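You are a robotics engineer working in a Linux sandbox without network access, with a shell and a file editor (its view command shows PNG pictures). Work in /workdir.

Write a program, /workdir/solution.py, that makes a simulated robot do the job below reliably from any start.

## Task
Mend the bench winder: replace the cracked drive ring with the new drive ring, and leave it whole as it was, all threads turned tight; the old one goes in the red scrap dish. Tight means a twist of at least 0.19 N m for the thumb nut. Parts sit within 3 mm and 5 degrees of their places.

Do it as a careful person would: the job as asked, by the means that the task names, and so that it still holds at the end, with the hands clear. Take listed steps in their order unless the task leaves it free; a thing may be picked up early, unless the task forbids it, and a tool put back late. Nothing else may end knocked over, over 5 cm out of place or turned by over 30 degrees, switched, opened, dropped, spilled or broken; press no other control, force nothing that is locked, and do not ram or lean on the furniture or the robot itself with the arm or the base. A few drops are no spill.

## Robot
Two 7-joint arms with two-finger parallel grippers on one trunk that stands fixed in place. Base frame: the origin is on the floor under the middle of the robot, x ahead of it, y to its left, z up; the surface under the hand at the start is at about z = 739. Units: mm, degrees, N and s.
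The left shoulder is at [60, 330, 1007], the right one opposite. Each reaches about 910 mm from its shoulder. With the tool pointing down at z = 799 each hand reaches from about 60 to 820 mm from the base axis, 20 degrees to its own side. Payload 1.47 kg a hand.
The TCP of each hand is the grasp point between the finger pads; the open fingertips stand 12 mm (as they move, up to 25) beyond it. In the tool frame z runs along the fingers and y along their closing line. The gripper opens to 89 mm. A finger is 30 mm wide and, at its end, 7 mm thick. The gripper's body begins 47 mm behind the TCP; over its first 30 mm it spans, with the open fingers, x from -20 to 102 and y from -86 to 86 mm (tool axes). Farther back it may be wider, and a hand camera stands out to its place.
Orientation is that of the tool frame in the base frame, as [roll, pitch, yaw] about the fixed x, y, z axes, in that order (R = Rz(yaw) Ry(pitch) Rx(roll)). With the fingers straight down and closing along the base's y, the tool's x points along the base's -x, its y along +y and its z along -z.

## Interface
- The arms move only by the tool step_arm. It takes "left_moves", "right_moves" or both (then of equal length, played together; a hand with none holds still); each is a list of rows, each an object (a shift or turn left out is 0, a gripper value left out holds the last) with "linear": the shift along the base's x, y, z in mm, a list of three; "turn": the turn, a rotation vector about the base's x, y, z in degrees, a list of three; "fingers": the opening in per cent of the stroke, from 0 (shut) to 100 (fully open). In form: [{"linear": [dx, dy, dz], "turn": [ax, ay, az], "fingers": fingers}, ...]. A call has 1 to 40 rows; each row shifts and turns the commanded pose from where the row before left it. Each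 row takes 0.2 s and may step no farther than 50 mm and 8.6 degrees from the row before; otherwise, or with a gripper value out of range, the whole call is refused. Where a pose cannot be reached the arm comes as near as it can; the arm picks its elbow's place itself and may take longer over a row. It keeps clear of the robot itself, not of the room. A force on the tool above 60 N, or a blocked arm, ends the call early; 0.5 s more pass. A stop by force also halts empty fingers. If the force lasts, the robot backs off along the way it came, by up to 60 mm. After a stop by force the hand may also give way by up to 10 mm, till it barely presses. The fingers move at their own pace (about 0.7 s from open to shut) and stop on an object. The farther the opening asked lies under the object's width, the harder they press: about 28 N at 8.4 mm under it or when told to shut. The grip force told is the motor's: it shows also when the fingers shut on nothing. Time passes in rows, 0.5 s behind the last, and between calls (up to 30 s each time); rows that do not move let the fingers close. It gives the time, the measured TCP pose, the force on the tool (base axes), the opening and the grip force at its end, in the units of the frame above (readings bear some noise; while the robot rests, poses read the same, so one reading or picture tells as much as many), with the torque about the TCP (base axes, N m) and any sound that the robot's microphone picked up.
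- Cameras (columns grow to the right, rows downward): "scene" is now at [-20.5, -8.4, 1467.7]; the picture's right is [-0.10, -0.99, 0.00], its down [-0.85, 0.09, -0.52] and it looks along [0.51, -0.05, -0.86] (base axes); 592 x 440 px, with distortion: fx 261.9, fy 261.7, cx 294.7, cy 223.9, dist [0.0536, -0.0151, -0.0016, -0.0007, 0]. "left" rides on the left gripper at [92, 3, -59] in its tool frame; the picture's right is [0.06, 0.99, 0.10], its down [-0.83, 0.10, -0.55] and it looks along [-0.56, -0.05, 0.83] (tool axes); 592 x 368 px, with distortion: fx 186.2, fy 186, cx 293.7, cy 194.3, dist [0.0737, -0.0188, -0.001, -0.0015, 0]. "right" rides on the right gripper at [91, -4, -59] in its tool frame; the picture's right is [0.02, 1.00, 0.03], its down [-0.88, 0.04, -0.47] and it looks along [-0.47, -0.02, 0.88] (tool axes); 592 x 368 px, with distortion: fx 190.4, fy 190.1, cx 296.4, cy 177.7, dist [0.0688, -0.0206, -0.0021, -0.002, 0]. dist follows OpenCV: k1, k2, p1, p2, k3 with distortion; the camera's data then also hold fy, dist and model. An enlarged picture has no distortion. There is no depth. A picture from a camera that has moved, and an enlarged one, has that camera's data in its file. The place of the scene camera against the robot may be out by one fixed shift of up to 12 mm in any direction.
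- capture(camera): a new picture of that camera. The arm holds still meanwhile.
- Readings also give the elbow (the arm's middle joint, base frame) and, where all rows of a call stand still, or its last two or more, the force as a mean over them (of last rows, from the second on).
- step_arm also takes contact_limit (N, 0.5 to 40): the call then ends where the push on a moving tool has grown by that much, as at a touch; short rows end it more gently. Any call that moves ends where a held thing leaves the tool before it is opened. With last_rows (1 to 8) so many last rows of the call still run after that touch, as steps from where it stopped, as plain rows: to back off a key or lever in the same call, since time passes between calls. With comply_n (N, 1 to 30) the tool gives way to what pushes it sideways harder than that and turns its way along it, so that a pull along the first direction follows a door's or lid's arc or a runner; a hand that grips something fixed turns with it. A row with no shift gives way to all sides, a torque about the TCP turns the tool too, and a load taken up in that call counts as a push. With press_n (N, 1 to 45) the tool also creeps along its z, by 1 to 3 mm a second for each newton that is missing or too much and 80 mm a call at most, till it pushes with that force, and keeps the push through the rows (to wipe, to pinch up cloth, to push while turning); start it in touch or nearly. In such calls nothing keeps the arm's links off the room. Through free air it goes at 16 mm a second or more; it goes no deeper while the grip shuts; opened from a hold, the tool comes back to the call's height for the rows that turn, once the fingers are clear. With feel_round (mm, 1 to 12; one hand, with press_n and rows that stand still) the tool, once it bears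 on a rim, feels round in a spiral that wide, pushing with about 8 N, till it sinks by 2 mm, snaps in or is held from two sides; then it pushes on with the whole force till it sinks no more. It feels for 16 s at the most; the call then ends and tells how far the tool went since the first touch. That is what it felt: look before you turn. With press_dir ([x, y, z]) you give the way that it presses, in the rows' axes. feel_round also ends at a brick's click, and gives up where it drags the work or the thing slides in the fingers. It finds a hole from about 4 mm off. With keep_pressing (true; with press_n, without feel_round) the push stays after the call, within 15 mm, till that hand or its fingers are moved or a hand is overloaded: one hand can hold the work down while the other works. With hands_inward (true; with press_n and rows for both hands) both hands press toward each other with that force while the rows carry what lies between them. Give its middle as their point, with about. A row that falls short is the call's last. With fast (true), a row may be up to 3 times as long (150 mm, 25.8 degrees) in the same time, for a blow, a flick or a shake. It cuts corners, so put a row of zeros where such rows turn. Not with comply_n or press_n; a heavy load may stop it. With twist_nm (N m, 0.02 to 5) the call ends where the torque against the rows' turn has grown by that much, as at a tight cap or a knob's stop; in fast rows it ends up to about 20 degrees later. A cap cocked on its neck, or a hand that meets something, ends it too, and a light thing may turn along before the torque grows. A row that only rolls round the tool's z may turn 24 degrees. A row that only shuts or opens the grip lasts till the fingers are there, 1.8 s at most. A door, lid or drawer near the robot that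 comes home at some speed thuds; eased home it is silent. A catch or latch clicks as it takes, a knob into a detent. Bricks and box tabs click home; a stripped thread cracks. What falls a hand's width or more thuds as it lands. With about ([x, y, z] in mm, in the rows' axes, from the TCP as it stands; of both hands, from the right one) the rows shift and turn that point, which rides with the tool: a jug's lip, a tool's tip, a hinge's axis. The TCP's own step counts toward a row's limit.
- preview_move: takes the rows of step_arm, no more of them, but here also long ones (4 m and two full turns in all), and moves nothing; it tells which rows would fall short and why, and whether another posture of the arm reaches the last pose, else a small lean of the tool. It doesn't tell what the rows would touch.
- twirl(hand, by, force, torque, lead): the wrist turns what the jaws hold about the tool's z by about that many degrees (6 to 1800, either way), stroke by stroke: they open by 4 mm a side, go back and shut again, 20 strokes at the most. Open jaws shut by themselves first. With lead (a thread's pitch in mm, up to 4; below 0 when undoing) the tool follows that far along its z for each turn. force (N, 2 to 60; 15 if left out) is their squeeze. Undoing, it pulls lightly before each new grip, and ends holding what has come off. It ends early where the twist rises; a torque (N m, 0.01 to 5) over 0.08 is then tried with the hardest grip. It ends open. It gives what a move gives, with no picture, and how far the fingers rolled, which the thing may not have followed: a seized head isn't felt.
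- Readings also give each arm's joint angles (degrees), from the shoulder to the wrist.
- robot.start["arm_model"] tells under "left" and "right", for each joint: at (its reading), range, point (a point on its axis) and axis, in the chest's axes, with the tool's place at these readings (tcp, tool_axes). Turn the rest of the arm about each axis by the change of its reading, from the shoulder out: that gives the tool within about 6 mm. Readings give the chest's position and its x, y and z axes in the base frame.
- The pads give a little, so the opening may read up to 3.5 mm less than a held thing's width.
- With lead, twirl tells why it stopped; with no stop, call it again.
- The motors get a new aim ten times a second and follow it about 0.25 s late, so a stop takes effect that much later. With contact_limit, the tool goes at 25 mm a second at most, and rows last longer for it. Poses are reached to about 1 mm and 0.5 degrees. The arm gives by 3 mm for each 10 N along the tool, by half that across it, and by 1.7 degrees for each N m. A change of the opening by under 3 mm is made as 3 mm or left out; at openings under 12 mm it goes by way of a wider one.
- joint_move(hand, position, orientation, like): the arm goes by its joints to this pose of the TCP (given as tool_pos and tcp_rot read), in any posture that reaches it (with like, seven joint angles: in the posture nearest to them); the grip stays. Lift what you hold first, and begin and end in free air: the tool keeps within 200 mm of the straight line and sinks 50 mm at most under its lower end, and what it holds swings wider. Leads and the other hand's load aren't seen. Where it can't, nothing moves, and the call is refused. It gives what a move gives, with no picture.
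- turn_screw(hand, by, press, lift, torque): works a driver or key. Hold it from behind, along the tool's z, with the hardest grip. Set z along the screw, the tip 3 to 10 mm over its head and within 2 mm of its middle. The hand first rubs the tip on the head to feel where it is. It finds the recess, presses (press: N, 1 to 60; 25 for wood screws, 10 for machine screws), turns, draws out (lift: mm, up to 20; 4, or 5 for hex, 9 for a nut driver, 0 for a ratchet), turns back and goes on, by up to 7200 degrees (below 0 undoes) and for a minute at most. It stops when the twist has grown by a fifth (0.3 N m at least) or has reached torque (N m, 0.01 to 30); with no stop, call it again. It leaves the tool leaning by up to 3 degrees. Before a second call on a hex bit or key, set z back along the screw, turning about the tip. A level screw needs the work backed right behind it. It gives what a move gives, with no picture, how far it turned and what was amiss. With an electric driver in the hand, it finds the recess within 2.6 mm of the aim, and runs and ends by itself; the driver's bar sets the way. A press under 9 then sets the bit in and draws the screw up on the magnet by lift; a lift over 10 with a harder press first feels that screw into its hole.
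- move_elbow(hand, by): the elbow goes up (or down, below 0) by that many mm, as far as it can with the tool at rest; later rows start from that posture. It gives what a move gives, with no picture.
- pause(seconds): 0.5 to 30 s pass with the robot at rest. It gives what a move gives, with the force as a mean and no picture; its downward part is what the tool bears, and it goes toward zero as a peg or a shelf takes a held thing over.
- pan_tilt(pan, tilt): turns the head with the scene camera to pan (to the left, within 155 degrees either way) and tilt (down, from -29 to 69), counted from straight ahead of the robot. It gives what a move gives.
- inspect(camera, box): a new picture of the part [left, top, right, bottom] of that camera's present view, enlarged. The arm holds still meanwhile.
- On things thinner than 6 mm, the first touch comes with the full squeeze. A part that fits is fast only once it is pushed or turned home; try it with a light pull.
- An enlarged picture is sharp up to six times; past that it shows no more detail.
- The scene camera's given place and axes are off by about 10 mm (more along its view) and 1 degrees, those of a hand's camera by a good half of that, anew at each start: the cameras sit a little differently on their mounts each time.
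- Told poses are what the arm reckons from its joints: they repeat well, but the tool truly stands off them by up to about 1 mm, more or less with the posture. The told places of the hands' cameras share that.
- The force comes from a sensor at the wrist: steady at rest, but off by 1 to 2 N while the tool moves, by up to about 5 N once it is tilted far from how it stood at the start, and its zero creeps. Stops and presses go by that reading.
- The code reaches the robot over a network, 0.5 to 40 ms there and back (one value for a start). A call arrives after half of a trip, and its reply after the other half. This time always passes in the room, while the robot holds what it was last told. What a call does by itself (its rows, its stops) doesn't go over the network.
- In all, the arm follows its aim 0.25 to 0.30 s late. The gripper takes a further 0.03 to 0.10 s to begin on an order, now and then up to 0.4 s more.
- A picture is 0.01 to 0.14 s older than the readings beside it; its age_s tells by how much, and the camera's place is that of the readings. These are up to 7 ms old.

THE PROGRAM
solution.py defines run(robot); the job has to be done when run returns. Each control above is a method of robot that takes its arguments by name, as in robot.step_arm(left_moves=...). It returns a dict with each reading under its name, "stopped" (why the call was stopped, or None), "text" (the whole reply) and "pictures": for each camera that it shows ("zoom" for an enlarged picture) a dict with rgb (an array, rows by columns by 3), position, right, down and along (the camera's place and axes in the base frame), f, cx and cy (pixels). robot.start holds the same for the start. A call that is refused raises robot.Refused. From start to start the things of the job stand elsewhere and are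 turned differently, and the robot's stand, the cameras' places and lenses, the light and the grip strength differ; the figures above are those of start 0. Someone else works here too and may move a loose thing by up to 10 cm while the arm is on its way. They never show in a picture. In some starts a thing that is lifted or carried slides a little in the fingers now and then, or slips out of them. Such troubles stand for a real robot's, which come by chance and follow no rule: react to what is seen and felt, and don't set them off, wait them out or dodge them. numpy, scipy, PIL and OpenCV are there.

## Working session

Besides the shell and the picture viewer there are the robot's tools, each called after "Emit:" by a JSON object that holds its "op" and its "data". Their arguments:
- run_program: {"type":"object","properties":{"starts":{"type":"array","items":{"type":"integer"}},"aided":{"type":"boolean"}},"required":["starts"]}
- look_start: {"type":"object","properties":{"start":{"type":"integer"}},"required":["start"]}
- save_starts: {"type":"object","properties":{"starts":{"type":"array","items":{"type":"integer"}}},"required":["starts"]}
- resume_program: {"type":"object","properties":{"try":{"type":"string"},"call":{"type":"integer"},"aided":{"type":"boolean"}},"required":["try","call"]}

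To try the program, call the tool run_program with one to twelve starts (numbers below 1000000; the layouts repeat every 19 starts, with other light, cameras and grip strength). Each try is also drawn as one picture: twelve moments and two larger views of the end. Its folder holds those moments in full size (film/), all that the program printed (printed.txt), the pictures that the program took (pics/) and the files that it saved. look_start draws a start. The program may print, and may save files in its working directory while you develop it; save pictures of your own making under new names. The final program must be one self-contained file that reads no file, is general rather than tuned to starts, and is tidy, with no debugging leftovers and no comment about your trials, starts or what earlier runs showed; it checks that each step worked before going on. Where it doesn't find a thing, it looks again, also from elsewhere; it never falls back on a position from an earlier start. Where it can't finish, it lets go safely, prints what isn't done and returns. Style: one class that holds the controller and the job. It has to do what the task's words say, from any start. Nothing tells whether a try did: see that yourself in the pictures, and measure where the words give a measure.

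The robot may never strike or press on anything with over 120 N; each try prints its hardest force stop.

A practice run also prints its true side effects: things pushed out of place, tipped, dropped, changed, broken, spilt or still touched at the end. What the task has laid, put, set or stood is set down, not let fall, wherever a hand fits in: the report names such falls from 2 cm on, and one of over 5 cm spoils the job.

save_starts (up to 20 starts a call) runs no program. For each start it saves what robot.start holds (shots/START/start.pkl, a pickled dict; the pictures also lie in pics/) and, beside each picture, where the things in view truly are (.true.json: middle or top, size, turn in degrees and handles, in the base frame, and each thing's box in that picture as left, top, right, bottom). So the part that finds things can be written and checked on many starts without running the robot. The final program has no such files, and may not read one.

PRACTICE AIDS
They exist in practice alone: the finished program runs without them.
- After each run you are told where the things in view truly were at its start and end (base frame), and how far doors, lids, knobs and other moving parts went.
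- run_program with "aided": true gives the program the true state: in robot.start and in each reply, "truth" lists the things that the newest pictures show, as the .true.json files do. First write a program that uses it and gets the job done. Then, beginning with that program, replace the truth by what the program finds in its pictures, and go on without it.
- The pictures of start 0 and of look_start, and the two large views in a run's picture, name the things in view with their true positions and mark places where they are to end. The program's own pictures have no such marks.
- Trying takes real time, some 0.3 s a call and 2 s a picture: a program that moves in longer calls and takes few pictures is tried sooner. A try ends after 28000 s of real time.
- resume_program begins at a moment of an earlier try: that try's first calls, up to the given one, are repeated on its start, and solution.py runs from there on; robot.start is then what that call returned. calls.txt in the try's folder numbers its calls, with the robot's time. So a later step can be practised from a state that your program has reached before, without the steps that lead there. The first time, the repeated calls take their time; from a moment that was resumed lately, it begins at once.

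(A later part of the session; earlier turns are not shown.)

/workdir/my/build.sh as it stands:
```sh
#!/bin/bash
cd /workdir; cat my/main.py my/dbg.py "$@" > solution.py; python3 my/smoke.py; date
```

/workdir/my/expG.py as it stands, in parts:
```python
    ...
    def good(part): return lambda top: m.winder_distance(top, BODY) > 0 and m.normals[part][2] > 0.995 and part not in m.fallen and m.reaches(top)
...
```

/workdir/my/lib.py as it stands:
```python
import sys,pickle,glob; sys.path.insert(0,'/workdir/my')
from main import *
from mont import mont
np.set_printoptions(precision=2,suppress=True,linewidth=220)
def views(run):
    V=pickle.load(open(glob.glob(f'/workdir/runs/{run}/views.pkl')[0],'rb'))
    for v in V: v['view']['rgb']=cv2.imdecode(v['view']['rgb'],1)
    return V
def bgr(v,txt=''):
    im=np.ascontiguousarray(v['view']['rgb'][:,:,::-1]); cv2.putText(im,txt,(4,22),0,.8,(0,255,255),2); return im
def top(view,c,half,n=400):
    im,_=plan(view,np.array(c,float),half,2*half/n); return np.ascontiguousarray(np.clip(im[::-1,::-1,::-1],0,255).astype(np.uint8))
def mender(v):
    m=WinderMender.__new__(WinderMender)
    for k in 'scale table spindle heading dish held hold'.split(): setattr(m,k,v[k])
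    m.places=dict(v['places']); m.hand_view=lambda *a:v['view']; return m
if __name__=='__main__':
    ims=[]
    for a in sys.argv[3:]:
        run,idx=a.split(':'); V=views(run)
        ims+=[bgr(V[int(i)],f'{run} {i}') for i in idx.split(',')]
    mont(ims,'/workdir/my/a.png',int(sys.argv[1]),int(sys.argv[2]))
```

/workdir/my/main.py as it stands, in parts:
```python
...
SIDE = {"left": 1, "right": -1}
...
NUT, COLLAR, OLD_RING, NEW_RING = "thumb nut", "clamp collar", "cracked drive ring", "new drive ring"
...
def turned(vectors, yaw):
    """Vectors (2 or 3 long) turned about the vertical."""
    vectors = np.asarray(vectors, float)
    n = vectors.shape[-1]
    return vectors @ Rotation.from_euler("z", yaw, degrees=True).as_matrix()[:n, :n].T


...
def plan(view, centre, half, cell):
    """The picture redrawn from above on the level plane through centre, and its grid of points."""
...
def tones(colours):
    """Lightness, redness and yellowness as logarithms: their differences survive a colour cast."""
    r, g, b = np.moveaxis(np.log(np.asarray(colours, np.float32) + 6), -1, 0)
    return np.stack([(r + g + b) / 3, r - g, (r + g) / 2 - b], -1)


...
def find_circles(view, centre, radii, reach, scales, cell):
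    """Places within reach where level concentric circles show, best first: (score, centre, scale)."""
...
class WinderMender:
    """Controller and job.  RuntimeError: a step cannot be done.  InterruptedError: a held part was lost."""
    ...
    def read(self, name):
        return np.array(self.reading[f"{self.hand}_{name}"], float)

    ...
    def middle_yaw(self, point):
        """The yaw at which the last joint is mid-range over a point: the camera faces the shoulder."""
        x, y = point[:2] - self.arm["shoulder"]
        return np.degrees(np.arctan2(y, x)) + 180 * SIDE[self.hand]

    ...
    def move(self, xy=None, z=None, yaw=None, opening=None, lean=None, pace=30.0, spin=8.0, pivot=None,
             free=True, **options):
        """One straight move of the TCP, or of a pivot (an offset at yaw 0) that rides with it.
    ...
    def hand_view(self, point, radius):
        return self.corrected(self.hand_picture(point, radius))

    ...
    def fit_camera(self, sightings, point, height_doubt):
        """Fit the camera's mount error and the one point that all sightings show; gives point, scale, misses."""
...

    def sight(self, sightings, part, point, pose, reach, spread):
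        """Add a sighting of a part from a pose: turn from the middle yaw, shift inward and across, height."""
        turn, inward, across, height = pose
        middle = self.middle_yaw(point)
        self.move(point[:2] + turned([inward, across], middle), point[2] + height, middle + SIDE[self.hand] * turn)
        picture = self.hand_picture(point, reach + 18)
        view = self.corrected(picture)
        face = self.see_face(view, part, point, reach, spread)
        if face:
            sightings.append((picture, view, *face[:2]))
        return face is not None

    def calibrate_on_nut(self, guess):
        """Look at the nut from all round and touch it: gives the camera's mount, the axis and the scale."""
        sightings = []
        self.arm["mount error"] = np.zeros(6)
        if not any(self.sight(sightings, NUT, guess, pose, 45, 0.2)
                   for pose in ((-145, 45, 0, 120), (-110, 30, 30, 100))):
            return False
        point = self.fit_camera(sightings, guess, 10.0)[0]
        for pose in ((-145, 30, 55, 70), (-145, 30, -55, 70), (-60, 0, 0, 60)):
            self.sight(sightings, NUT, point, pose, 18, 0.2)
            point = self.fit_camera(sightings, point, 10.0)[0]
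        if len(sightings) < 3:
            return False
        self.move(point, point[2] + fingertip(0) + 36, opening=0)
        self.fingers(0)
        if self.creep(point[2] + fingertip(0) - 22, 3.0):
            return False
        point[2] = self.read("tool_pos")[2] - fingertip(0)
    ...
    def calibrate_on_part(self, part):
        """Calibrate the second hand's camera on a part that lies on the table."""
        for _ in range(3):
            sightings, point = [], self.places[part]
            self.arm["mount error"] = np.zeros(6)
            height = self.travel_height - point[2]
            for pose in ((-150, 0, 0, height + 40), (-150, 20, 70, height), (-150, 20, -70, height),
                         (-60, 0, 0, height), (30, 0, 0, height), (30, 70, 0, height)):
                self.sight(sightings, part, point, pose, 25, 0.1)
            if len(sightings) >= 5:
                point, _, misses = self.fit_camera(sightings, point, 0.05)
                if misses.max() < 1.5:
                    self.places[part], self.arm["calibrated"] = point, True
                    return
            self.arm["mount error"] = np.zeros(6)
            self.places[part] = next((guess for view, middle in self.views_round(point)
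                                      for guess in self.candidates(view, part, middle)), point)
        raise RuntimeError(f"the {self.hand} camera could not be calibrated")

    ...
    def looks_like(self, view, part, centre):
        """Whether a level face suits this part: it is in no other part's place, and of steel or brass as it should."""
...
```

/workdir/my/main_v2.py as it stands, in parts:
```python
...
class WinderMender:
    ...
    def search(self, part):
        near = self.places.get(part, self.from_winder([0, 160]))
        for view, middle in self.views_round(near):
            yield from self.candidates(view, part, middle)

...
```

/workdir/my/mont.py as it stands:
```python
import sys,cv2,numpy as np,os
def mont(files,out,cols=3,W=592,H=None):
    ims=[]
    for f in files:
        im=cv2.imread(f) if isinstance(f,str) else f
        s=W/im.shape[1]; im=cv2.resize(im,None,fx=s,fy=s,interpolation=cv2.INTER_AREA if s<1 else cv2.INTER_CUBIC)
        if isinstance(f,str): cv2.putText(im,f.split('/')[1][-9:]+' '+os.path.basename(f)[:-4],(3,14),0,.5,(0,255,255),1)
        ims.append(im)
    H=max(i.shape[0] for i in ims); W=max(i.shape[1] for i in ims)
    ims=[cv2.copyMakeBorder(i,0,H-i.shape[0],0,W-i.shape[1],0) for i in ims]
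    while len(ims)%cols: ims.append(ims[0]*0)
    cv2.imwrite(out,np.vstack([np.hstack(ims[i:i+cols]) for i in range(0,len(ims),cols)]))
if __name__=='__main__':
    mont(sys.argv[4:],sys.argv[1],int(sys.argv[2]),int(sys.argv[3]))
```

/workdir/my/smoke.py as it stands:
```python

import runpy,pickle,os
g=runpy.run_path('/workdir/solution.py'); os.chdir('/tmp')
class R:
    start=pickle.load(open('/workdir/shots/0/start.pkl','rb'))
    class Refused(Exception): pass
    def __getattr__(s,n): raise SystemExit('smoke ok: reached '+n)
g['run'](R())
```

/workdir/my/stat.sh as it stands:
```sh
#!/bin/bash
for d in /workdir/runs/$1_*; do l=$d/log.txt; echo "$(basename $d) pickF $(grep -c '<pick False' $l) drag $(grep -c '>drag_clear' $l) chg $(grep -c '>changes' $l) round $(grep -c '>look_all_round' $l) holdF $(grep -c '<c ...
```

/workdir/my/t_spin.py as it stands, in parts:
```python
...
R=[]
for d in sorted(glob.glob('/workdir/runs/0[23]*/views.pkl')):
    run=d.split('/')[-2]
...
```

Emit:
{"op": "run_program", "data": {"starts": [76000,76001,76002,76003,76004,76005,76006,76007,76008,76009]}}

```text
start 76000: the program ran to its end; ended at 509 s after 306 calls; force stops 0; side effects: none; picture: runs/037_start76000/film.png
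truly, at the start (base frame, mm): new drive ring middle [389.0, 197.0, 746.0], turned 134.0 degrees; clamp collar middle [466.0, 86.0, 808.0], turned -88.0 degrees; thumb nut middle [466.0, 86.0, 820.0], turned -88.0 degrees; cracked drive ring middle [466.0, 86.0, 795.0], turned -88.0 degrees; red scrap dish top [430.0, -136.0, 743.0], turned -105.0 degrees; scrap dish middle [430.0, -136.0, 754.0], turned -105.0 degrees; leaflet middle [714.0, 138.0, 867.0], turned -80.0 degrees; bust section middle [440.0, -330.0, 757.0], turned -127.0 degrees; waist section middle [551.0, -349.0, 760.0], turned -151.0 degrees
truly, at the end (base frame, mm): new drive ring middle [466.0, 86.0, 796.0], turned 130.0 degrees; clamp collar middle [465.0, 86.0, 808.0], turned -89.0 degrees; thumb nut middle [466.0, 86.0, 820.0], turned 23.0 degrees; cracked drive ring middle [432.0, -138.0, 750.0], turned -89.0 degrees; red scrap dish top [430.0, -137.0, 743.0], turned -105.0 degrees; hip section middle [414.0, -496.0, 763.0], turned -35.0 degrees
The thumb nut took a twist of 0.28 N m.
The winder is mended.

start 76001: the program ran to its end; ended at 482 s after 282 calls; force stops 0; side effects: none; picture: runs/037_start76001/film.png
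truly, at the start (base frame, mm): new drive ring middle [499.0, 251.0, 744.0], turned 43.0 degrees; clamp collar middle [503.0, 124.0, 803.0], turned -91.0 degrees; thumb nut middle [503.0, 124.0, 814.0], turned -91.0 degrees; cracked drive ring middle [503.0, 124.0, 791.0], turned -91.0 degrees; red scrap dish top [454.0, -91.0, 742.0], turned -100.0 degrees; leaflet middle [722.0, 87.0, 881.0], turned -84.0 degrees; scrap dish middle [454.0, -91.0, 753.0], turned -100.0 degrees; bust section middle [508.0, -304.0, 757.0], turned -105.0 degrees; waist section middle [634.0, -362.0, 760.0], turned -139.0 degrees; shoulder section middle [548.0, -429.0, 769.0], turned -130.0 degrees
truly, at the end (base frame, mm): new drive ring middle [503.0, 124.0, 791.0], turned 27.0 degrees; clamp collar middle [503.0, 124.0, 803.0], turned -91.0 degrees; thumb nut middle [503.0, 124.0, 814.0], turned 37.0 degrees; cracked drive ring middle [455.0, -91.0, 748.0], turned -91.0 degrees; red scrap dish top [454.0, -91.0, 742.0], turned -100.0 degrees; hip section middle [400.0, -403.0, 762.0], turned -54.0 degrees; cast iron foot middle [499.0, -569.0, 753.0], turned -96.0 degrees
The thumb nut took a twist of 0.27 N m.
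The winder is mended.

start 76002: the program ran to its end; ended at 68 s after 43 calls; force stops 0; side effects: none; picture: runs/037_start76002/film.png
truly, at the start (base frame, mm): new drive ring middle [606.0, 169.0, 755.0], turned -79.0 degrees; clamp collar middle [695.0, 62.0, 811.0], turned -93.0 degrees; thumb nut middle [695.0, 62.0, 822.0], turned -93.0 degrees; cracked drive ring middle [695.0, 62.0, 800.0], turned -93.0 degrees; red scrap dish top [642.0, -167.0, 753.0], turned -93.0 degrees
truly, at the end (base frame, mm): new drive ring middle [606.0, 169.0, 755.0], turned -79.0 degrees; clamp collar middle [695.0, 62.0, 811.0], turned -93.0 degrees; thumb nut middle [695.0, 62.0, 822.0], turned -93.0 degrees; cracked drive ring middle [695.0, 62.0, 800.0], turned -93.0 degrees; red scrap dish top [642.0, -167.0, 753.0], turned -93.0 degrees; hip section middle [546.0, -500.0, 772.0], turned -76.0 degrees
Stopped: the winder's thumb nut was not found. Not done: find the winder, the new ring and the dish; take off the thumb nut; take off the clamp collar; put the cracked ring in the scrap dish; fit the new ring; refit the clamp collar; refit and tighten the thumb nut; see that the cracked ring is still in the dish.

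start 76003: the program ran to its end; ended at 508 s after 307 calls; force stops 0; side effects: none; picture: runs/037_start76003/film.png
truly, at the start (base frame, mm): new drive ring middle [362.0, 113.0, 753.0], turned 150.0 degrees; clamp collar middle [477.0, -18.0, 812.0], turned -90.0 degrees; thumb nut middle [477.0, -18.0, 823.0], turned -90.0 degrees; cracked drive ring middle [477.0, -18.0, 800.0], turned -90.0 degrees; red scrap dish top [421.0, -243.0, 750.0], turned -72.0 degrees; scrap dish middle [421.0, -243.0, 760.0], turned -72.0 degrees; bust section middle [424.0, -390.0, 764.0], turned -123.0 degrees; leaflet middle [687.0, -97.0, 875.0], turned -86.0 degrees
truly, at the end (base frame, mm): new drive ring middle [478.0, -18.0, 800.0], turned 149.0 degrees; clamp collar middle [477.0, -18.0, 812.0], turned -92.0 degrees; thumb nut middle [477.0, -18.0, 824.0], turned 20.0 degrees; cracked drive ring middle [421.0, -244.0, 757.0], turned -78.0 degrees; red scrap dish top [421.0, -244.0, 750.0], turned -72.0 degrees; hip section middle [414.0, -635.0, 769.0], turned -132.0 degrees; bust section middle [424.0, -390.0, 764.0], turned -123.0 degrees
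The thumb nut took a twist of 0.28 N m.
The winder is mended.

start 76004: the program ran to its end; ended at 482 s after 290 calls; force stops 0; side effects: none; picture: runs/037_start76004/film.png
truly, at the start (base frame, mm): new drive ring middle [411.0, 247.0, 746.0], turned -22.0 degrees; clamp collar middle [465.0, 72.0, 804.0], turned -91.0 degrees; thumb nut middle [465.0, 72.0, 815.0], turned -91.0 degrees; cracked drive ring middle [465.0, 72.0, 793.0], turned -91.0 degrees; red scrap dish top [393.0, -163.0, 744.0], turned -103.0 degrees; scrap dish middle [393.0, -163.0, 754.0], turned -103.0 degrees; bust section middle [388.0, -327.0, 758.0], turned -95.0 degrees; leaflet middle [697.0, 169.0, 873.0], turned -91.0 degrees; waist section middle [591.0, -317.0, 763.0], turned -61.0 degrees
truly, at the end (base frame, mm): new drive ring middle [465.0, 72.0, 793.0], turned -34.0 degrees; clamp collar middle [464.0, 72.0, 804.0], turned -106.0 degrees; thumb nut middle [465.0, 72.0, 815.0], turned 62.0 degrees; cracked drive ring middle [393.0, -164.0, 750.0], turned -103.0 degrees; red scrap dish top [393.0, -164.0, 744.0], turned -103.0 degrees; hip section middle [425.0, -466.0, 764.0], turned -137.0 degrees; shoulder section middle [501.0, -526.0, 767.0], turned -52.0 degrees; bust section middle [388.0, -327.0, 758.0], turned -95.0 degrees
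Looking again: the thumb nut slipped out of the fingers.
The thumb nut took a twist of 0.31 N m.
The winder is mended.

start 76005: the program ran to its end; ended at 815 s after 444 calls; force stops 0; side effects: none; picture: runs/037_start76005/film.png
truly, at the start (base frame, mm): new drive ring middle [460.0, 296.0, 749.0], turned -23.0 degrees; clamp collar middle [526.0, 60.0, 810.0], turned -95.0 degrees; thumb nut middle [526.0, 60.0, 822.0], turned -95.0 degrees; cracked drive ring middle [526.0, 60.0, 798.0], turned -95.0 degrees; red scrap dish top [453.0, -170.0, 746.0], turned -113.0 degrees; scrap dish middle [453.0, -170.0, 756.0], turned -113.0 degrees; bust section middle [417.0, -382.0, 762.0], turned -136.0 degrees; leaflet middle [783.0, -68.0, 875.0], turned -102.0 degrees; waist section middle [558.0, -432.0, 764.0], turned -164.0 degrees; hip section middle [460.0, -479.0, 766.0], turned -47.0 degrees
truly, at the end (base frame, mm): new drive ring middle [527.0, 60.0, 798.0], turned -44.0 degrees; clamp collar middle [526.0, 61.0, 810.0], turned -97.0 degrees; thumb nut middle [526.0, 60.0, 822.0], turned 109.0 degrees; cracked drive ring middle [454.0, -171.0, 753.0], turned -120.0 degrees; red scrap dish top [453.0, -171.0, 746.0], turned -113.0 degrees; hip section middle [460.0, -479.0, 766.0], turned -47.0 degrees; bust section middle [417.0, -382.0, 762.0], turned -136.0 degrees; cast iron foot middle [493.0, -619.0, 760.0], turned -74.0 degrees
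Looking again: the thumb nut slipped out of the fingers.
Looking again: the thumb nut slipped out of the fingers.
The thumb nut took a twist of 0.27 N m.
The winder is mended.

start 76006: the program ran to its end; ended at 562 s after 328 calls; force stops 0; side effects: none; picture: runs/037_start76006/film.png
truly, at the start (base frame, mm): new drive ring middle [543.0, 204.0, 741.0], turned 92.0 degrees; clamp collar middle [554.0, 71.0, 803.0], turned -94.0 degrees; thumb nut middle [554.0, 71.0, 815.0], turned -94.0 degrees; cracked drive ring middle [554.0, 71.0, 790.0], turned -94.0 degrees; red scrap dish top [509.0, -172.0, 738.0], turned -92.0 degrees; scrap dish middle [509.0, -172.0, 748.0], turned -92.0 degrees; bust section middle [423.0, -386.0, 752.0], turned -105.0 degrees; waist section middle [568.0, -381.0, 755.0], turned -81.0 degrees; leaflet middle [772.0, -35.0, 876.0], turned -90.0 degrees
truly, at the end (base frame, mm): new drive ring middle [554.0, 70.0, 790.0], turned 79.0 degrees; clamp collar middle [554.0, 70.0, 803.0], turned -95.0 degrees; thumb nut middle [554.0, 71.0, 815.0], turned 81.0 degrees; cracked drive ring middle [509.0, -172.0, 745.0], turned -94.0 degrees; red scrap dish top [509.0, -172.0, 738.0], turned -92.0 degrees; hip section middle [504.0, -540.0, 757.0], turned -44.0 degrees; bust section middle [423.0, -386.0, 752.0], turned -105.0 degrees; cast iron foot middle [493.0, -671.0, 751.0], turned -65.0 degrees
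The thumb nut took a twist of 0.29 N m.
The winder is mended.

start 76007: the program ran to its end; ended at 650 s after 355 calls; force stops 0; side effects: none; picture: runs/037_start76007/film.png
truly, at the start (base frame, mm): new drive ring middle [471.0, 340.0, 750.0], turned 128.0 degrees; clamp collar middle [380.0, 88.0, 811.0], turned -92.0 degrees; thumb nut middle [380.0, 88.0, 823.0], turned -92.0 degrees; cracked drive ring middle [380.0, 88.0, 799.0], turned -92.0 degrees; red scrap dish top [333.0, -138.0, 748.0], turned -89.0 degrees; leaflet middle [594.0, -22.0, 869.0], turned -94.0 degrees; ceiling light switch middle [808.0, 486.0, 1157.0], turned to 25.0 degrees (shut -25.0, open 25.0); scrap dish middle [333.0, -138.0, 759.0], turned -89.0 degrees; waist section middle [436.0, -325.0, 766.0], turned -96.0 degrees; bust section middle [327.0, -313.0, 763.0], turned -96.0 degrees
truly, at the end (base frame, mm): new drive ring middle [380.0, 89.0, 799.0], turned -81.0 degrees; clamp collar middle [380.0, 88.0, 811.0], turned -39.0 degrees; thumb nut middle [380.0, 88.0, 823.0], turned 56.0 degrees; cracked drive ring middle [334.0, -140.0, 755.0], turned -93.0 degrees; red scrap dish top [333.0, -138.0, 748.0], turned -89.0 degrees; hip section middle [278.0, -429.0, 765.0], turned -78.0 degrees; shoulder section middle [428.0, -500.0, 773.0], turned -88.0 degrees; cast iron foot middle [449.0, -678.0, 761.0], turned -116.0 degrees; bust section middle [327.0, -313.0, 763.0], turned -96.0 degrees; waist section middle [436.0, -325.0, 766.0], turned -96.0 degrees
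truly, parts that move: ceiling light switch turns from -25 (shut) to 25 (open) degrees: 25 at the start, 25 to 25 on the way, 25 at the end
Looking again: the clamp collar slipped out of the fingers.
Looking again: the clamp collar slipped out of the fingers.
Looking again: the new drive ring slipped out of the fingers.
The thumb nut took a twist of 0.27 N m.
The winder is mended.

start 76008: the program ran to its end; ended at 611 s after 393 calls; force stops 0; side effects: none; picture: runs/037_start76008/film.png
truly, at the start (base frame, mm): new drive ring middle [372.0, 113.0, 756.0], turned -123.0 degrees; clamp collar middle [481.0, 96.0, 812.0], turned -87.0 degrees; thumb nut middle [481.0, 96.0, 822.0], turned -87.0 degrees; cracked drive ring middle [481.0, 96.0, 801.0], turned -87.0 degrees; red scrap dish top [460.0, -126.0, 754.0], turned -84.0 degrees; scrap dish middle [460.0, -126.0, 764.0], turned -84.0 degrees; bust section middle [505.0, -330.0, 768.0], turned -96.0 degrees; waist section middle [588.0, -393.0, 772.0], turned -51.0 degrees; leaflet middle [679.0, 53.0, 877.0], turned -91.0 degrees; hip section middle [436.0, -485.0, 771.0], turned -110.0 degrees
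truly, at the end (base frame, mm): new drive ring middle [481.0, 96.0, 801.0], turned -129.0 degrees; clamp collar middle [480.0, 96.0, 812.0], turned -97.0 degrees; thumb nut middle [481.0, 96.0, 822.0], turned 106.0 degrees; cracked drive ring middle [462.0, -127.0, 760.0], turned -83.0 degrees; red scrap dish top [460.0, -126.0, 754.0], turned -84.0 degrees; hip section middle [436.0, -485.0, 771.0], turned -110.0 degrees; cast iron foot middle [524.0, -631.0, 767.0], turned -113.0 degrees
The thumb nut took a twist of 0.25 N m.
The winder is mended.

start 76009: the program ran to its end; ended at 516 s after 299 calls; force stops 0; side effects: none; picture: runs/037_start76009/film.png
truly, at the start (base frame, mm): new drive ring middle [364.0, 333.0, 754.0], turned -141.0 degrees; clamp collar middle [353.0, 90.0, 816.0], turned -89.0 degrees; thumb nut middle [353.0, 90.0, 828.0], turned -89.0 degrees; cracked drive ring middle [353.0, 90.0, 804.0], turned -89.0 degrees; red scrap dish top [320.0, -169.0, 751.0], turned -89.0 degrees; leaflet middle [610.0, 80.0, 873.0], turned -79.0 degrees; waist section middle [479.0, -311.0, 770.0], turned -139.0 degrees; scrap dish middle [320.0, -169.0, 760.0], turned -89.0 degrees; bust section middle [354.0, -343.0, 765.0], turned -121.0 degrees
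truly, at the end (base frame, mm): new drive ring middle [352.0, 89.0, 804.0], turned -117.0 degrees; clamp collar middle [352.0, 90.0, 816.0], turned -89.0 degrees; thumb nut middle [353.0, 90.0, 829.0], turned 164.0 degrees; cracked drive ring middle [320.0, -169.0, 757.0], turned -89.0 degrees; red scrap dish top [320.0, -169.0, 751.0], turned -89.0 degrees; hip section middle [342.0, -525.0, 768.0], turned -104.0 degrees; shoulder section middle [418.0, -442.0, 775.0], turned -99.0 degrees; cast iron foot middle [479.0, -596.0, 763.0], turned -105.0 degrees; bust section middle [354.0, -343.0, 765.0], turned -121.0 degrees
The thumb nut took a twist of 0.27 N m.
The winder is mended.
```

```bash
cd /workdir && cat runs/037_start76002/calls.txt | awk '{printf "%s:%s:%s ",$1,$2,substr($4,1,4)}'; python3 - <<'E'
import glob,cv2,numpy as np
fs=sorted(glob.glob('runs/037_start76002/pics/*zoom*.png'))
ims=[]
for f in fs:
    im=cv2.resize(cv2.imread(f),(300,190),interpolation=cv2.INTER_AREA)
    cv2.putText(im,f.split('/')[-1][:3],(2,14),0,0.5,(0,255,255),1); ims.append(im)
while len(ims)%4: ims.append(ims[0]*0)
cv2.imwrite('my/a.png',np.vstack([np.hstack(ims[i:i+4]) for i in range(0,len(ims),4)]))
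E
```

```text
1:3.8:step 2:5.5:join 3:9.2:step 4:11.2:join 5:12.3:pan_ 6:12.3:capt 7:12.3:insp 8:13.4:pan_ 9:13.4:capt 10:13.5:insp 11:19.4:step 12:19.4:insp 13:22.2:step 14:22.2:insp 15:27.2:step 16:28.6:pan_ 17:28.6:capt 18:28.7:insp 19:30.0:pan_ 20:30.0:capt 21:30.0:insp 22:35.9:step 23:35.9:insp 24:38.3:step 25:38.3:insp 26:40.8:step 27:40.9:insp 28:44.8:step 29:44.8:insp 30:49.6:step 31:51.0:pan_ 32:51.0:capt 33:51.1:insp 34:52.4:pan_ 35:52.4:capt 36:52.4:insp 37:58.1:step 38:58.1:insp 39:60.9:step 40:60.9:insp 41:65.9:step 42:66.6:step 43:67.6:step 
```

View /workdir/my/a.png

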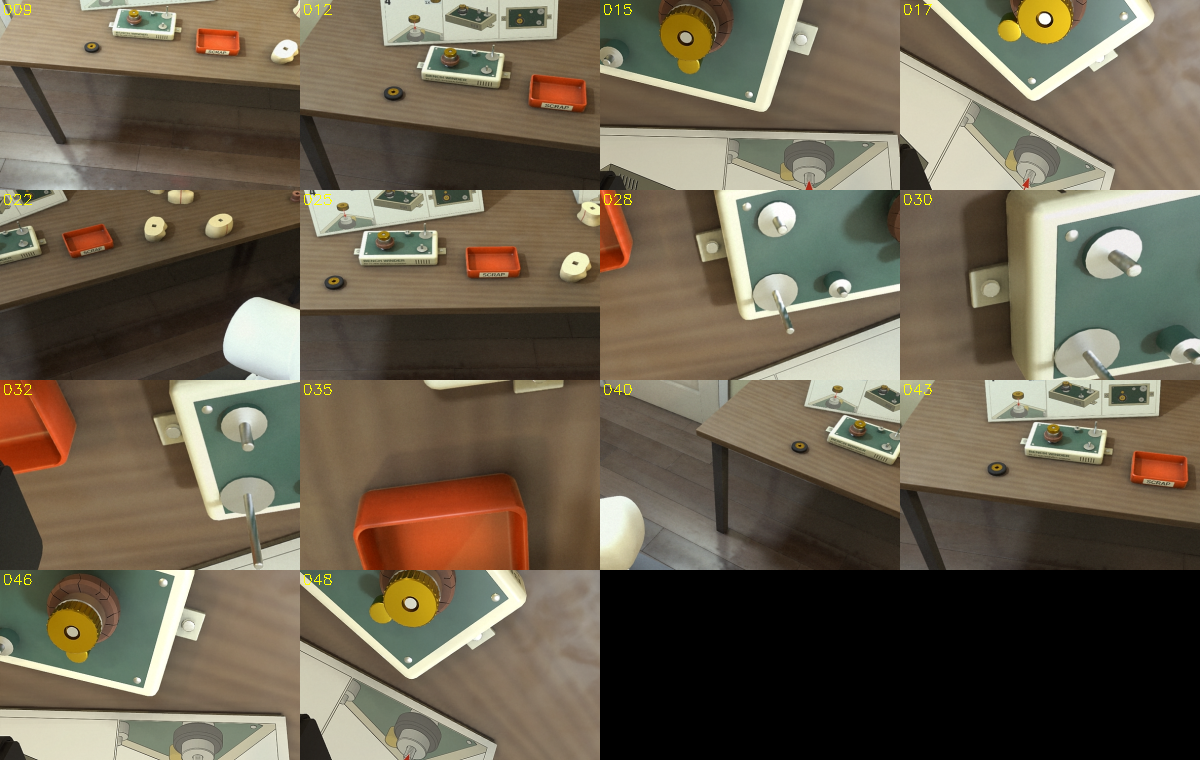

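```bash
cd /workdir && cat > my/t_guess.py <<'E'
from lib import *
import json,re
def load(f):
    v=json.load(open(f[:-4]+'.json')); v={k:np.array(x) if isinstance(x,list) else x for k,x in v.items()}
    v['rgb']=cv2.imread(f)[:,:,::-1]; return v
E=[]
for f in sorted(glob.glob('/workdir/runs/0[123]*/log.txt')):
    t=open(f).read(); a=re.search(r'>calibrate_on_nut \[(.*?)\]',t); b=re.search(r'True spindle \[(.*?)\]',t)
    if a and b: E.append((f.split('start')[1].split('/')[0],round(float(np.linalg.norm(np.array(a.group(1).split(),float)[:2]-np.array(b.group(1).split(),float))))))
print(sorted(dict(E).values()))
v=load('/workdir/runs/037_start76002/pics/009_zoom.png')
image,grid=plan(v,np.array([720,40,823.]),70,1.0); y=cv2.GaussianBlur(tones(image)[...,2],(0,0),7.0)
print(grid.reshape(-1,3)[y.argmax()],'true 695 62')
E
cd my && python3 t_guess.py
```

```text
[1, 5, 5, 6, 6, 6, 7, 7, 7, 10, 10, 11, 11, 12, 12, 12, 12, 13, 13, 13, 13, 13, 14, 14, 14, 14, 14, 15, 16, 16, 17, 17, 17, 18, 18, 19, 20, 20, 20, 21, 22, 22, 22, 24, 24, 24, 25, 26, 29, 31, 31, 32, 32, 33]
[721. 110. 823.] true 695 62
```

```bash
cd /workdir && python3 - <<'E'
p='my/main.py'
s=open(p).read()
for old,new in [
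('''    def sight(self, sightings, part, point, pose, reach, spread):
        """Add a sighting of a part from a pose: turn from the middle yaw, shift inward and across, height."""
        turn, inward, across, height = pose
        middle = self.middle_yaw(point)
        self.move(point[:2] + turned([inward, across], middle), point[2] + height, middle + SIDE[self.hand] * turn)
        picture''','''    def stand_over(self, point, turn, inward, across, height):
        """Go to a pose over a point: turned from the middle yaw, shifted toward the shoulder and across."""
        middle = self.middle_yaw(point)
        self.move(point[:2] + turned([inward, across], middle), point[2] + height, middle + SIDE[self.hand] * turn)

    def sight(self, sightings, part, point, pose, reach, spread):
        """Add a sighting of a part from a pose over the point where it should be."""
        self.stand_over(point, *pose)
        picture'''),
('''    def calibrate_on_nut(self, guess):
''','''    def nut_guesses(self, near):
        """Round brass faces that wide views of the hand camera show near a point, each with that view's pose."""
        for pose in ((-145, 45, 0, 120), (-110, 30, 30, 100), (-145, 110, 0, 160)):
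            self.stand_over(near, *pose)
            view = self.hand_view(near, 120)
            faces = find_circles(view, near, (4.0, 13.2), 100, np.linspace(0.8, 1.2, 9), 0.7)
            for face in [face for score, face, _ in faces if score > 0.4 and self.looks_like(view, NUT, face)][:2]:
                yield face, pose

    def calibrate_on_nut(self, near):
'''),
('''        if not any(self.sight(sightings, NUT, guess, pose, 45, 0.2)
                   for pose in ((-145, 45, 0, 120), (-110, 30, 30, 100))):
            return False
        point = self.fit_camera(sightings, guess, 10.0)[0]
''','''        if not any(self.sight(sightings, NUT, guess, pose, 28, 0.2) for guess, pose in self.nut_guesses(near)):
            return False
        point = self.fit_camera(sightings, near, 10.0)[0]
'''),
("self.sight(sightings, NUT, point, pose, 18, 0.2)","self.sight(sightings, NUT, point, pose, 28, 0.2)"),
("self.sight(sightings, part, point, pose, 25, 0.1)","self.sight(sightings, part, point, pose, 30, 0.1)"),
]:
    assert s.count(old)==1,old
    s=s.replace(old,new)
open(p,'w').write(s)
print(max(map(len,s.splitlines())))
E
cat > my/t_wide.py <<'E'
from lib import *
import json,re
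def load(f):
    v=json.load(open(f[:-4]+'.json')); v={k:np.array(x) if isinstance(x,list) else x for k,x in v.items()}
    v['rgb']=cv2.imread(f)[:,:,::-1]; return v
m=WinderMender.__new__(WinderMender); m.places={}; m.scale=1.0
def test(view,near,true):
    faces=find_circles(view,near,(4.0,13.2),100,np.linspace(0.8,1.2,9),0.7)
    return [(round(s,2),int(np.linalg.norm(f[:2]-true)),round(float(k),2),bool(m.looks_like(view,NUT,f))) for s,f,k in faces if s>0.3]
for n in ('015','017','028','030','046','048'): print(n,test(load(f'/workdir/runs/037_start76002/pics/{n}_zoom.png'),np.array([721,110 if n[1] in '14' else -30,823.]),[695,62]))
seen={};S=[];M=[]
for f in sorted(glob.glob('/workdir/runs/0[23]*/views.pkl')): seen[f.split('start')[1]]=f
for f in seen.values():
    V=views(f.split('/')[-2]); v=next((v for v in V if 'calibrate_on_nut' in v['by']),None)
    if v is None or V[-1]['spindle'] is None: continue
    r=test(v['view'],v['args'][0],V[-1]['spindle']); good=[x for x in r if x[3] and x[0]>0.4]
    if not good or good[0][1]>25: print(f,r)
    else: S.append(good[0][:3])
    M.append(np.array(re.search(r'err \[(.*?)\]',open(f.replace('views.pkl','log.txt')).read()).group(1).split(),float))
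print(len(S),np.percentile(S,[0,50,100],axis=0).tolist(),np.std(M,0),np.abs(M).max(0))
E
cd my && python3 t_wide.py
```

```text
119
015 [(0.92, 4, 0.9, True), (0.38, 41, 0.8, False), (0.33, 12, 0.95, False), (0.31, 105, 1.2, False), (0.3, 38, 0.8, False)]
017 [(0.81, 3, 0.9, True), (0.42, 18, 1.2, True), (0.42, 32, 0.8, False), (0.36, 38, 0.8, False)]
028 [(0.51, 123, 0.8, False), (0.43, 93, 0.8, False), (0.37, 65, 1.15, False), (0.33, 110, 0.8, False), (0.3, 92, 0.8, False)]
030 [(0.38, 82, 1.0, False), (0.36, 105, 0.95, False), (0.36, 144, 0.8, False), (0.36, 125, 0.8, False), (0.32, 105, 0.85, False)]
046 [(0.91, 3, 0.9, True), (0.38, 41, 0.8, False), (0.35, 57, 0.9, False)]
048 [(0.89, 3, 0.9, True), (0.42, 29, 0.8, False), (0.36, 40, 0.8, False), (0.31, 17, 1.0, True)]
47 [[0.82, 0.0, 0.85], [0.88, 5.0, 1.0], [0.94, 18.0, 1.15]] [3.72 3.04 6.69 0.38 0.33 0.36] [ 8.66  8.6  19.77  0.94  0.92  0.94]
```

```bash
cd /workdir && cp my/main.py my/main_v6.py && my/build.sh
```

```text
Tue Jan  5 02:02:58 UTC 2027smoke ok: reached step_arm
```

Emit:
{"op": "run_program", "data": {"starts": [76002,76021,76015,76034], "aided": true}}

```text
start 76002: the program ran to its end; ended at 690 s after 411 calls; force stops 0; side effects: none; picture: runs/038_start76002/film.png
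truly, at the start (base frame, mm): new drive ring middle [606.0, 169.0, 755.0], turned -79.0 degrees; clamp collar middle [695.0, 62.0, 811.0], turned -93.0 degrees; thumb nut middle [695.0, 62.0, 822.0], turned -93.0 degrees; cracked drive ring middle [695.0, 62.0, 800.0], turned -93.0 degrees; red scrap dish top [642.0, -167.0, 753.0], turned -93.0 degrees
truly, at the end (base frame, mm): new drive ring middle [696.0, 62.0, 800.0], turned -55.0 degrees; clamp collar middle [695.0, 61.0, 811.0], turned -98.0 degrees; thumb nut middle [695.0, 62.0, 822.0], turned 179.0 degrees; cracked drive ring middle [643.0, -169.0, 760.0], turned -106.0 degrees; red scrap dish top [643.0, -167.0, 753.0], turned -93.0 degrees; hip section middle [546.0, -500.0, 772.0], turned -76.0 degrees
The thumb nut took a twist of 0.27 N m.
The winder is mended.

start 76021: the program ran to its end; ended at 716 s after 454 calls; force stops 0; side effects: none; picture: runs/038_start76021/film.png
truly, at the start (base frame, mm): new drive ring middle [606.0, 169.0, 755.0], turned -79.0 degrees; clamp collar middle [695.0, 62.0, 811.0], turned -93.0 degrees; thumb nut middle [695.0, 62.0, 822.0], turned -93.0 degrees; cracked drive ring middle [695.0, 62.0, 800.0], turned -93.0 degrees; red scrap dish top [642.0, -167.0, 753.0], turned -93.0 degrees; scrap dish middle [642.0, -167.0, 764.0], turned -93.0 degrees
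truly, at the end (base frame, mm): new drive ring middle [695.0, 61.0, 800.0], turned -85.0 degrees; clamp collar middle [696.0, 62.0, 811.0], turned -104.0 degrees; thumb nut middle [695.0, 62.0, 822.0], turned 169.0 degrees; cracked drive ring middle [645.0, -167.0, 760.0], turned -110.0 degrees; red scrap dish top [642.0, -167.0, 753.0], turned -93.0 degrees; hip section middle [546.0, -500.0, 772.0], turned -76.0 degrees
The thumb nut took a twist of 0.25 N m.
The winder is mended.

start 76015: the program ran to its end; ended at 656 s after 424 calls; force stops 0; side effects: none; picture: runs/038_start76015/film.png
truly, at the start (base frame, mm): new drive ring middle [720.0, 200.0, 741.0], turned -160.0 degrees; clamp collar middle [695.0, 53.0, 796.0], turned -87.0 degrees; thumb nut middle [695.0, 53.0, 807.0], turned -87.0 degrees; cracked drive ring middle [695.0, 53.0, 785.0], turned -87.0 degrees; red scrap dish top [669.0, -214.0, 739.0], turned -92.0 degrees
truly, at the end (base frame, mm): new drive ring middle [695.0, 53.0, 785.0], turned -175.0 degrees; thumb nut middle [695.0, 53.0, 807.0], turned 142.0 degrees; cracked drive ring middle [670.0, -214.0, 745.0], turned -102.0 degrees; red scrap dish top [669.0, -214.0, 739.0], turned -92.0 degrees
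The thumb nut took a twist of 0.25 N m.
The winder is mended.

start 76034: the program ran to its end; ended at 601 s after 353 calls; force stops 0; side effects: none; picture: runs/038_start76034/film.png
truly, at the start (base frame, mm): new drive ring middle [720.0, 201.0, 741.0], turned -160.0 degrees; clamp collar middle [695.0, 53.0, 796.0], turned -87.0 degrees; thumb nut middle [695.0, 53.0, 807.0], turned -87.0 degrees; cracked drive ring middle [695.0, 53.0, 785.0], turned -87.0 degrees; red scrap dish top [669.0, -214.0, 739.0], turned -92.0 degrees; bust section middle [614.0, -372.0, 754.0], turned -93.0 degrees; scrap dish middle [669.0, -214.0, 749.0], turned -92.0 degrees
truly, at the end (base frame, mm): new drive ring middle [694.0, 53.0, 785.0], turned -173.0 degrees; thumb nut middle [695.0, 53.0, 807.0], turned 127.0 degrees; cracked drive ring middle [671.0, -213.0, 745.0], turned -103.0 degrees; red scrap dish top [669.0, -214.0, 739.0], turned -92.0 degrees
The thumb nut took a twist of 0.27 N m.
The winder is mended.
```

```bash
cd /workdir && my/stat.sh 038; for d in runs/038_*; do grep '>calibrate_on_nut\|<try_winder' $d/log.txt | sed 's/^ *//' | tr '\n' ' '; echo "sightF $(grep -c '<sight False' $d/log.txt)"; done; cp my/main.py solution.py
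```

```text
038_start76002 pickF 1 drag 0 chg 0 round 0 holdF 0 setF 0 slideF 0 feel 1 reach 0 spinN 0 nips 1 calF 0
038_start76015 pickF 0 drag 0 chg 0 round 0 holdF 0 setF 0 slideF 0 feel 0 reach 0 spinN 0 nips 2 calF 0
038_start76021 pickF 0 drag 0 chg 0 round 0 holdF 0 setF 0 slideF 0 feel 3 reach 0 spinN 0 nips 2 calF 0
038_start76034 pickF 0 drag 0 chg 0 round 0 holdF 0 setF 0 slideF 0 feel 0 reach 0 spinN 0 nips 1 calF 0
>calibrate_on_nut [728.42 100.33 823. ] <try_winder True spindle [695.46 61.81] table 748.7 scale 0.942 heading -3.2 err [1.09 3.43 0.68 0.51 0.15 0.48] sightF 0
>calibrate_on_nut [694.02 86.83 823. ] <try_winder True spindle [694.7 52.86] table 734.2 scale 0.936 heading 2.7 err [ 5.9 -6.6 -0.64 -0.81 0.1 -0.19] sightF 0
>calibrate_on_nut [693.86 53.45 823. ] <try_winder True spindle [695.96 62.22] table 749.2 scale 0.929 heading -2.7 err [ 4.2 -8.1 -1.74 0. -0.07 0.16] sightF 0
>calibrate_on_nut [697.13 51.15 823. ] <try_winder True spindle [694.64 52.87] table 733.8 scale 0.939 heading 2.7 err [-0.64 -9.74 1.57 -0.15 -0.11 -0.52] sightF 0
```

```bash
cd /workdir/my && python3 - <<'E'
from lib import *
for r in ('038_start76015','038_start76034'):
    V=views(r); i=max(i for i,v in enumerate(V) if COLLAR in v['T']); t=V[i]['T'][COLLAR]
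    print(r,i,len(V),V[i]['by'][:4],t['centre'],t['tilt'])
E
cd ..; grep -B8 '<pick False' runs/038_start76002/log.txt | grep see_lying | sed 's/^ *//'; cmp my/main.py solution.py && echo same
```

```text
038_start76015 60 61 ['hand_view', 'views_round', '<genexpr>', 'find_dish'] [695.0, 53.0, 796.0] 0
038_start76034 60 61 ['hand_view', 'views_round', '<genexpr>', 'find_dish'] [694.0, 53.0, 796.0] 0
>see_lying new drive ring [606.18 168.86 760.95] 8
<see_lying None TRUE [622.0, 266.0] top 761.1 tilt 0
same
```

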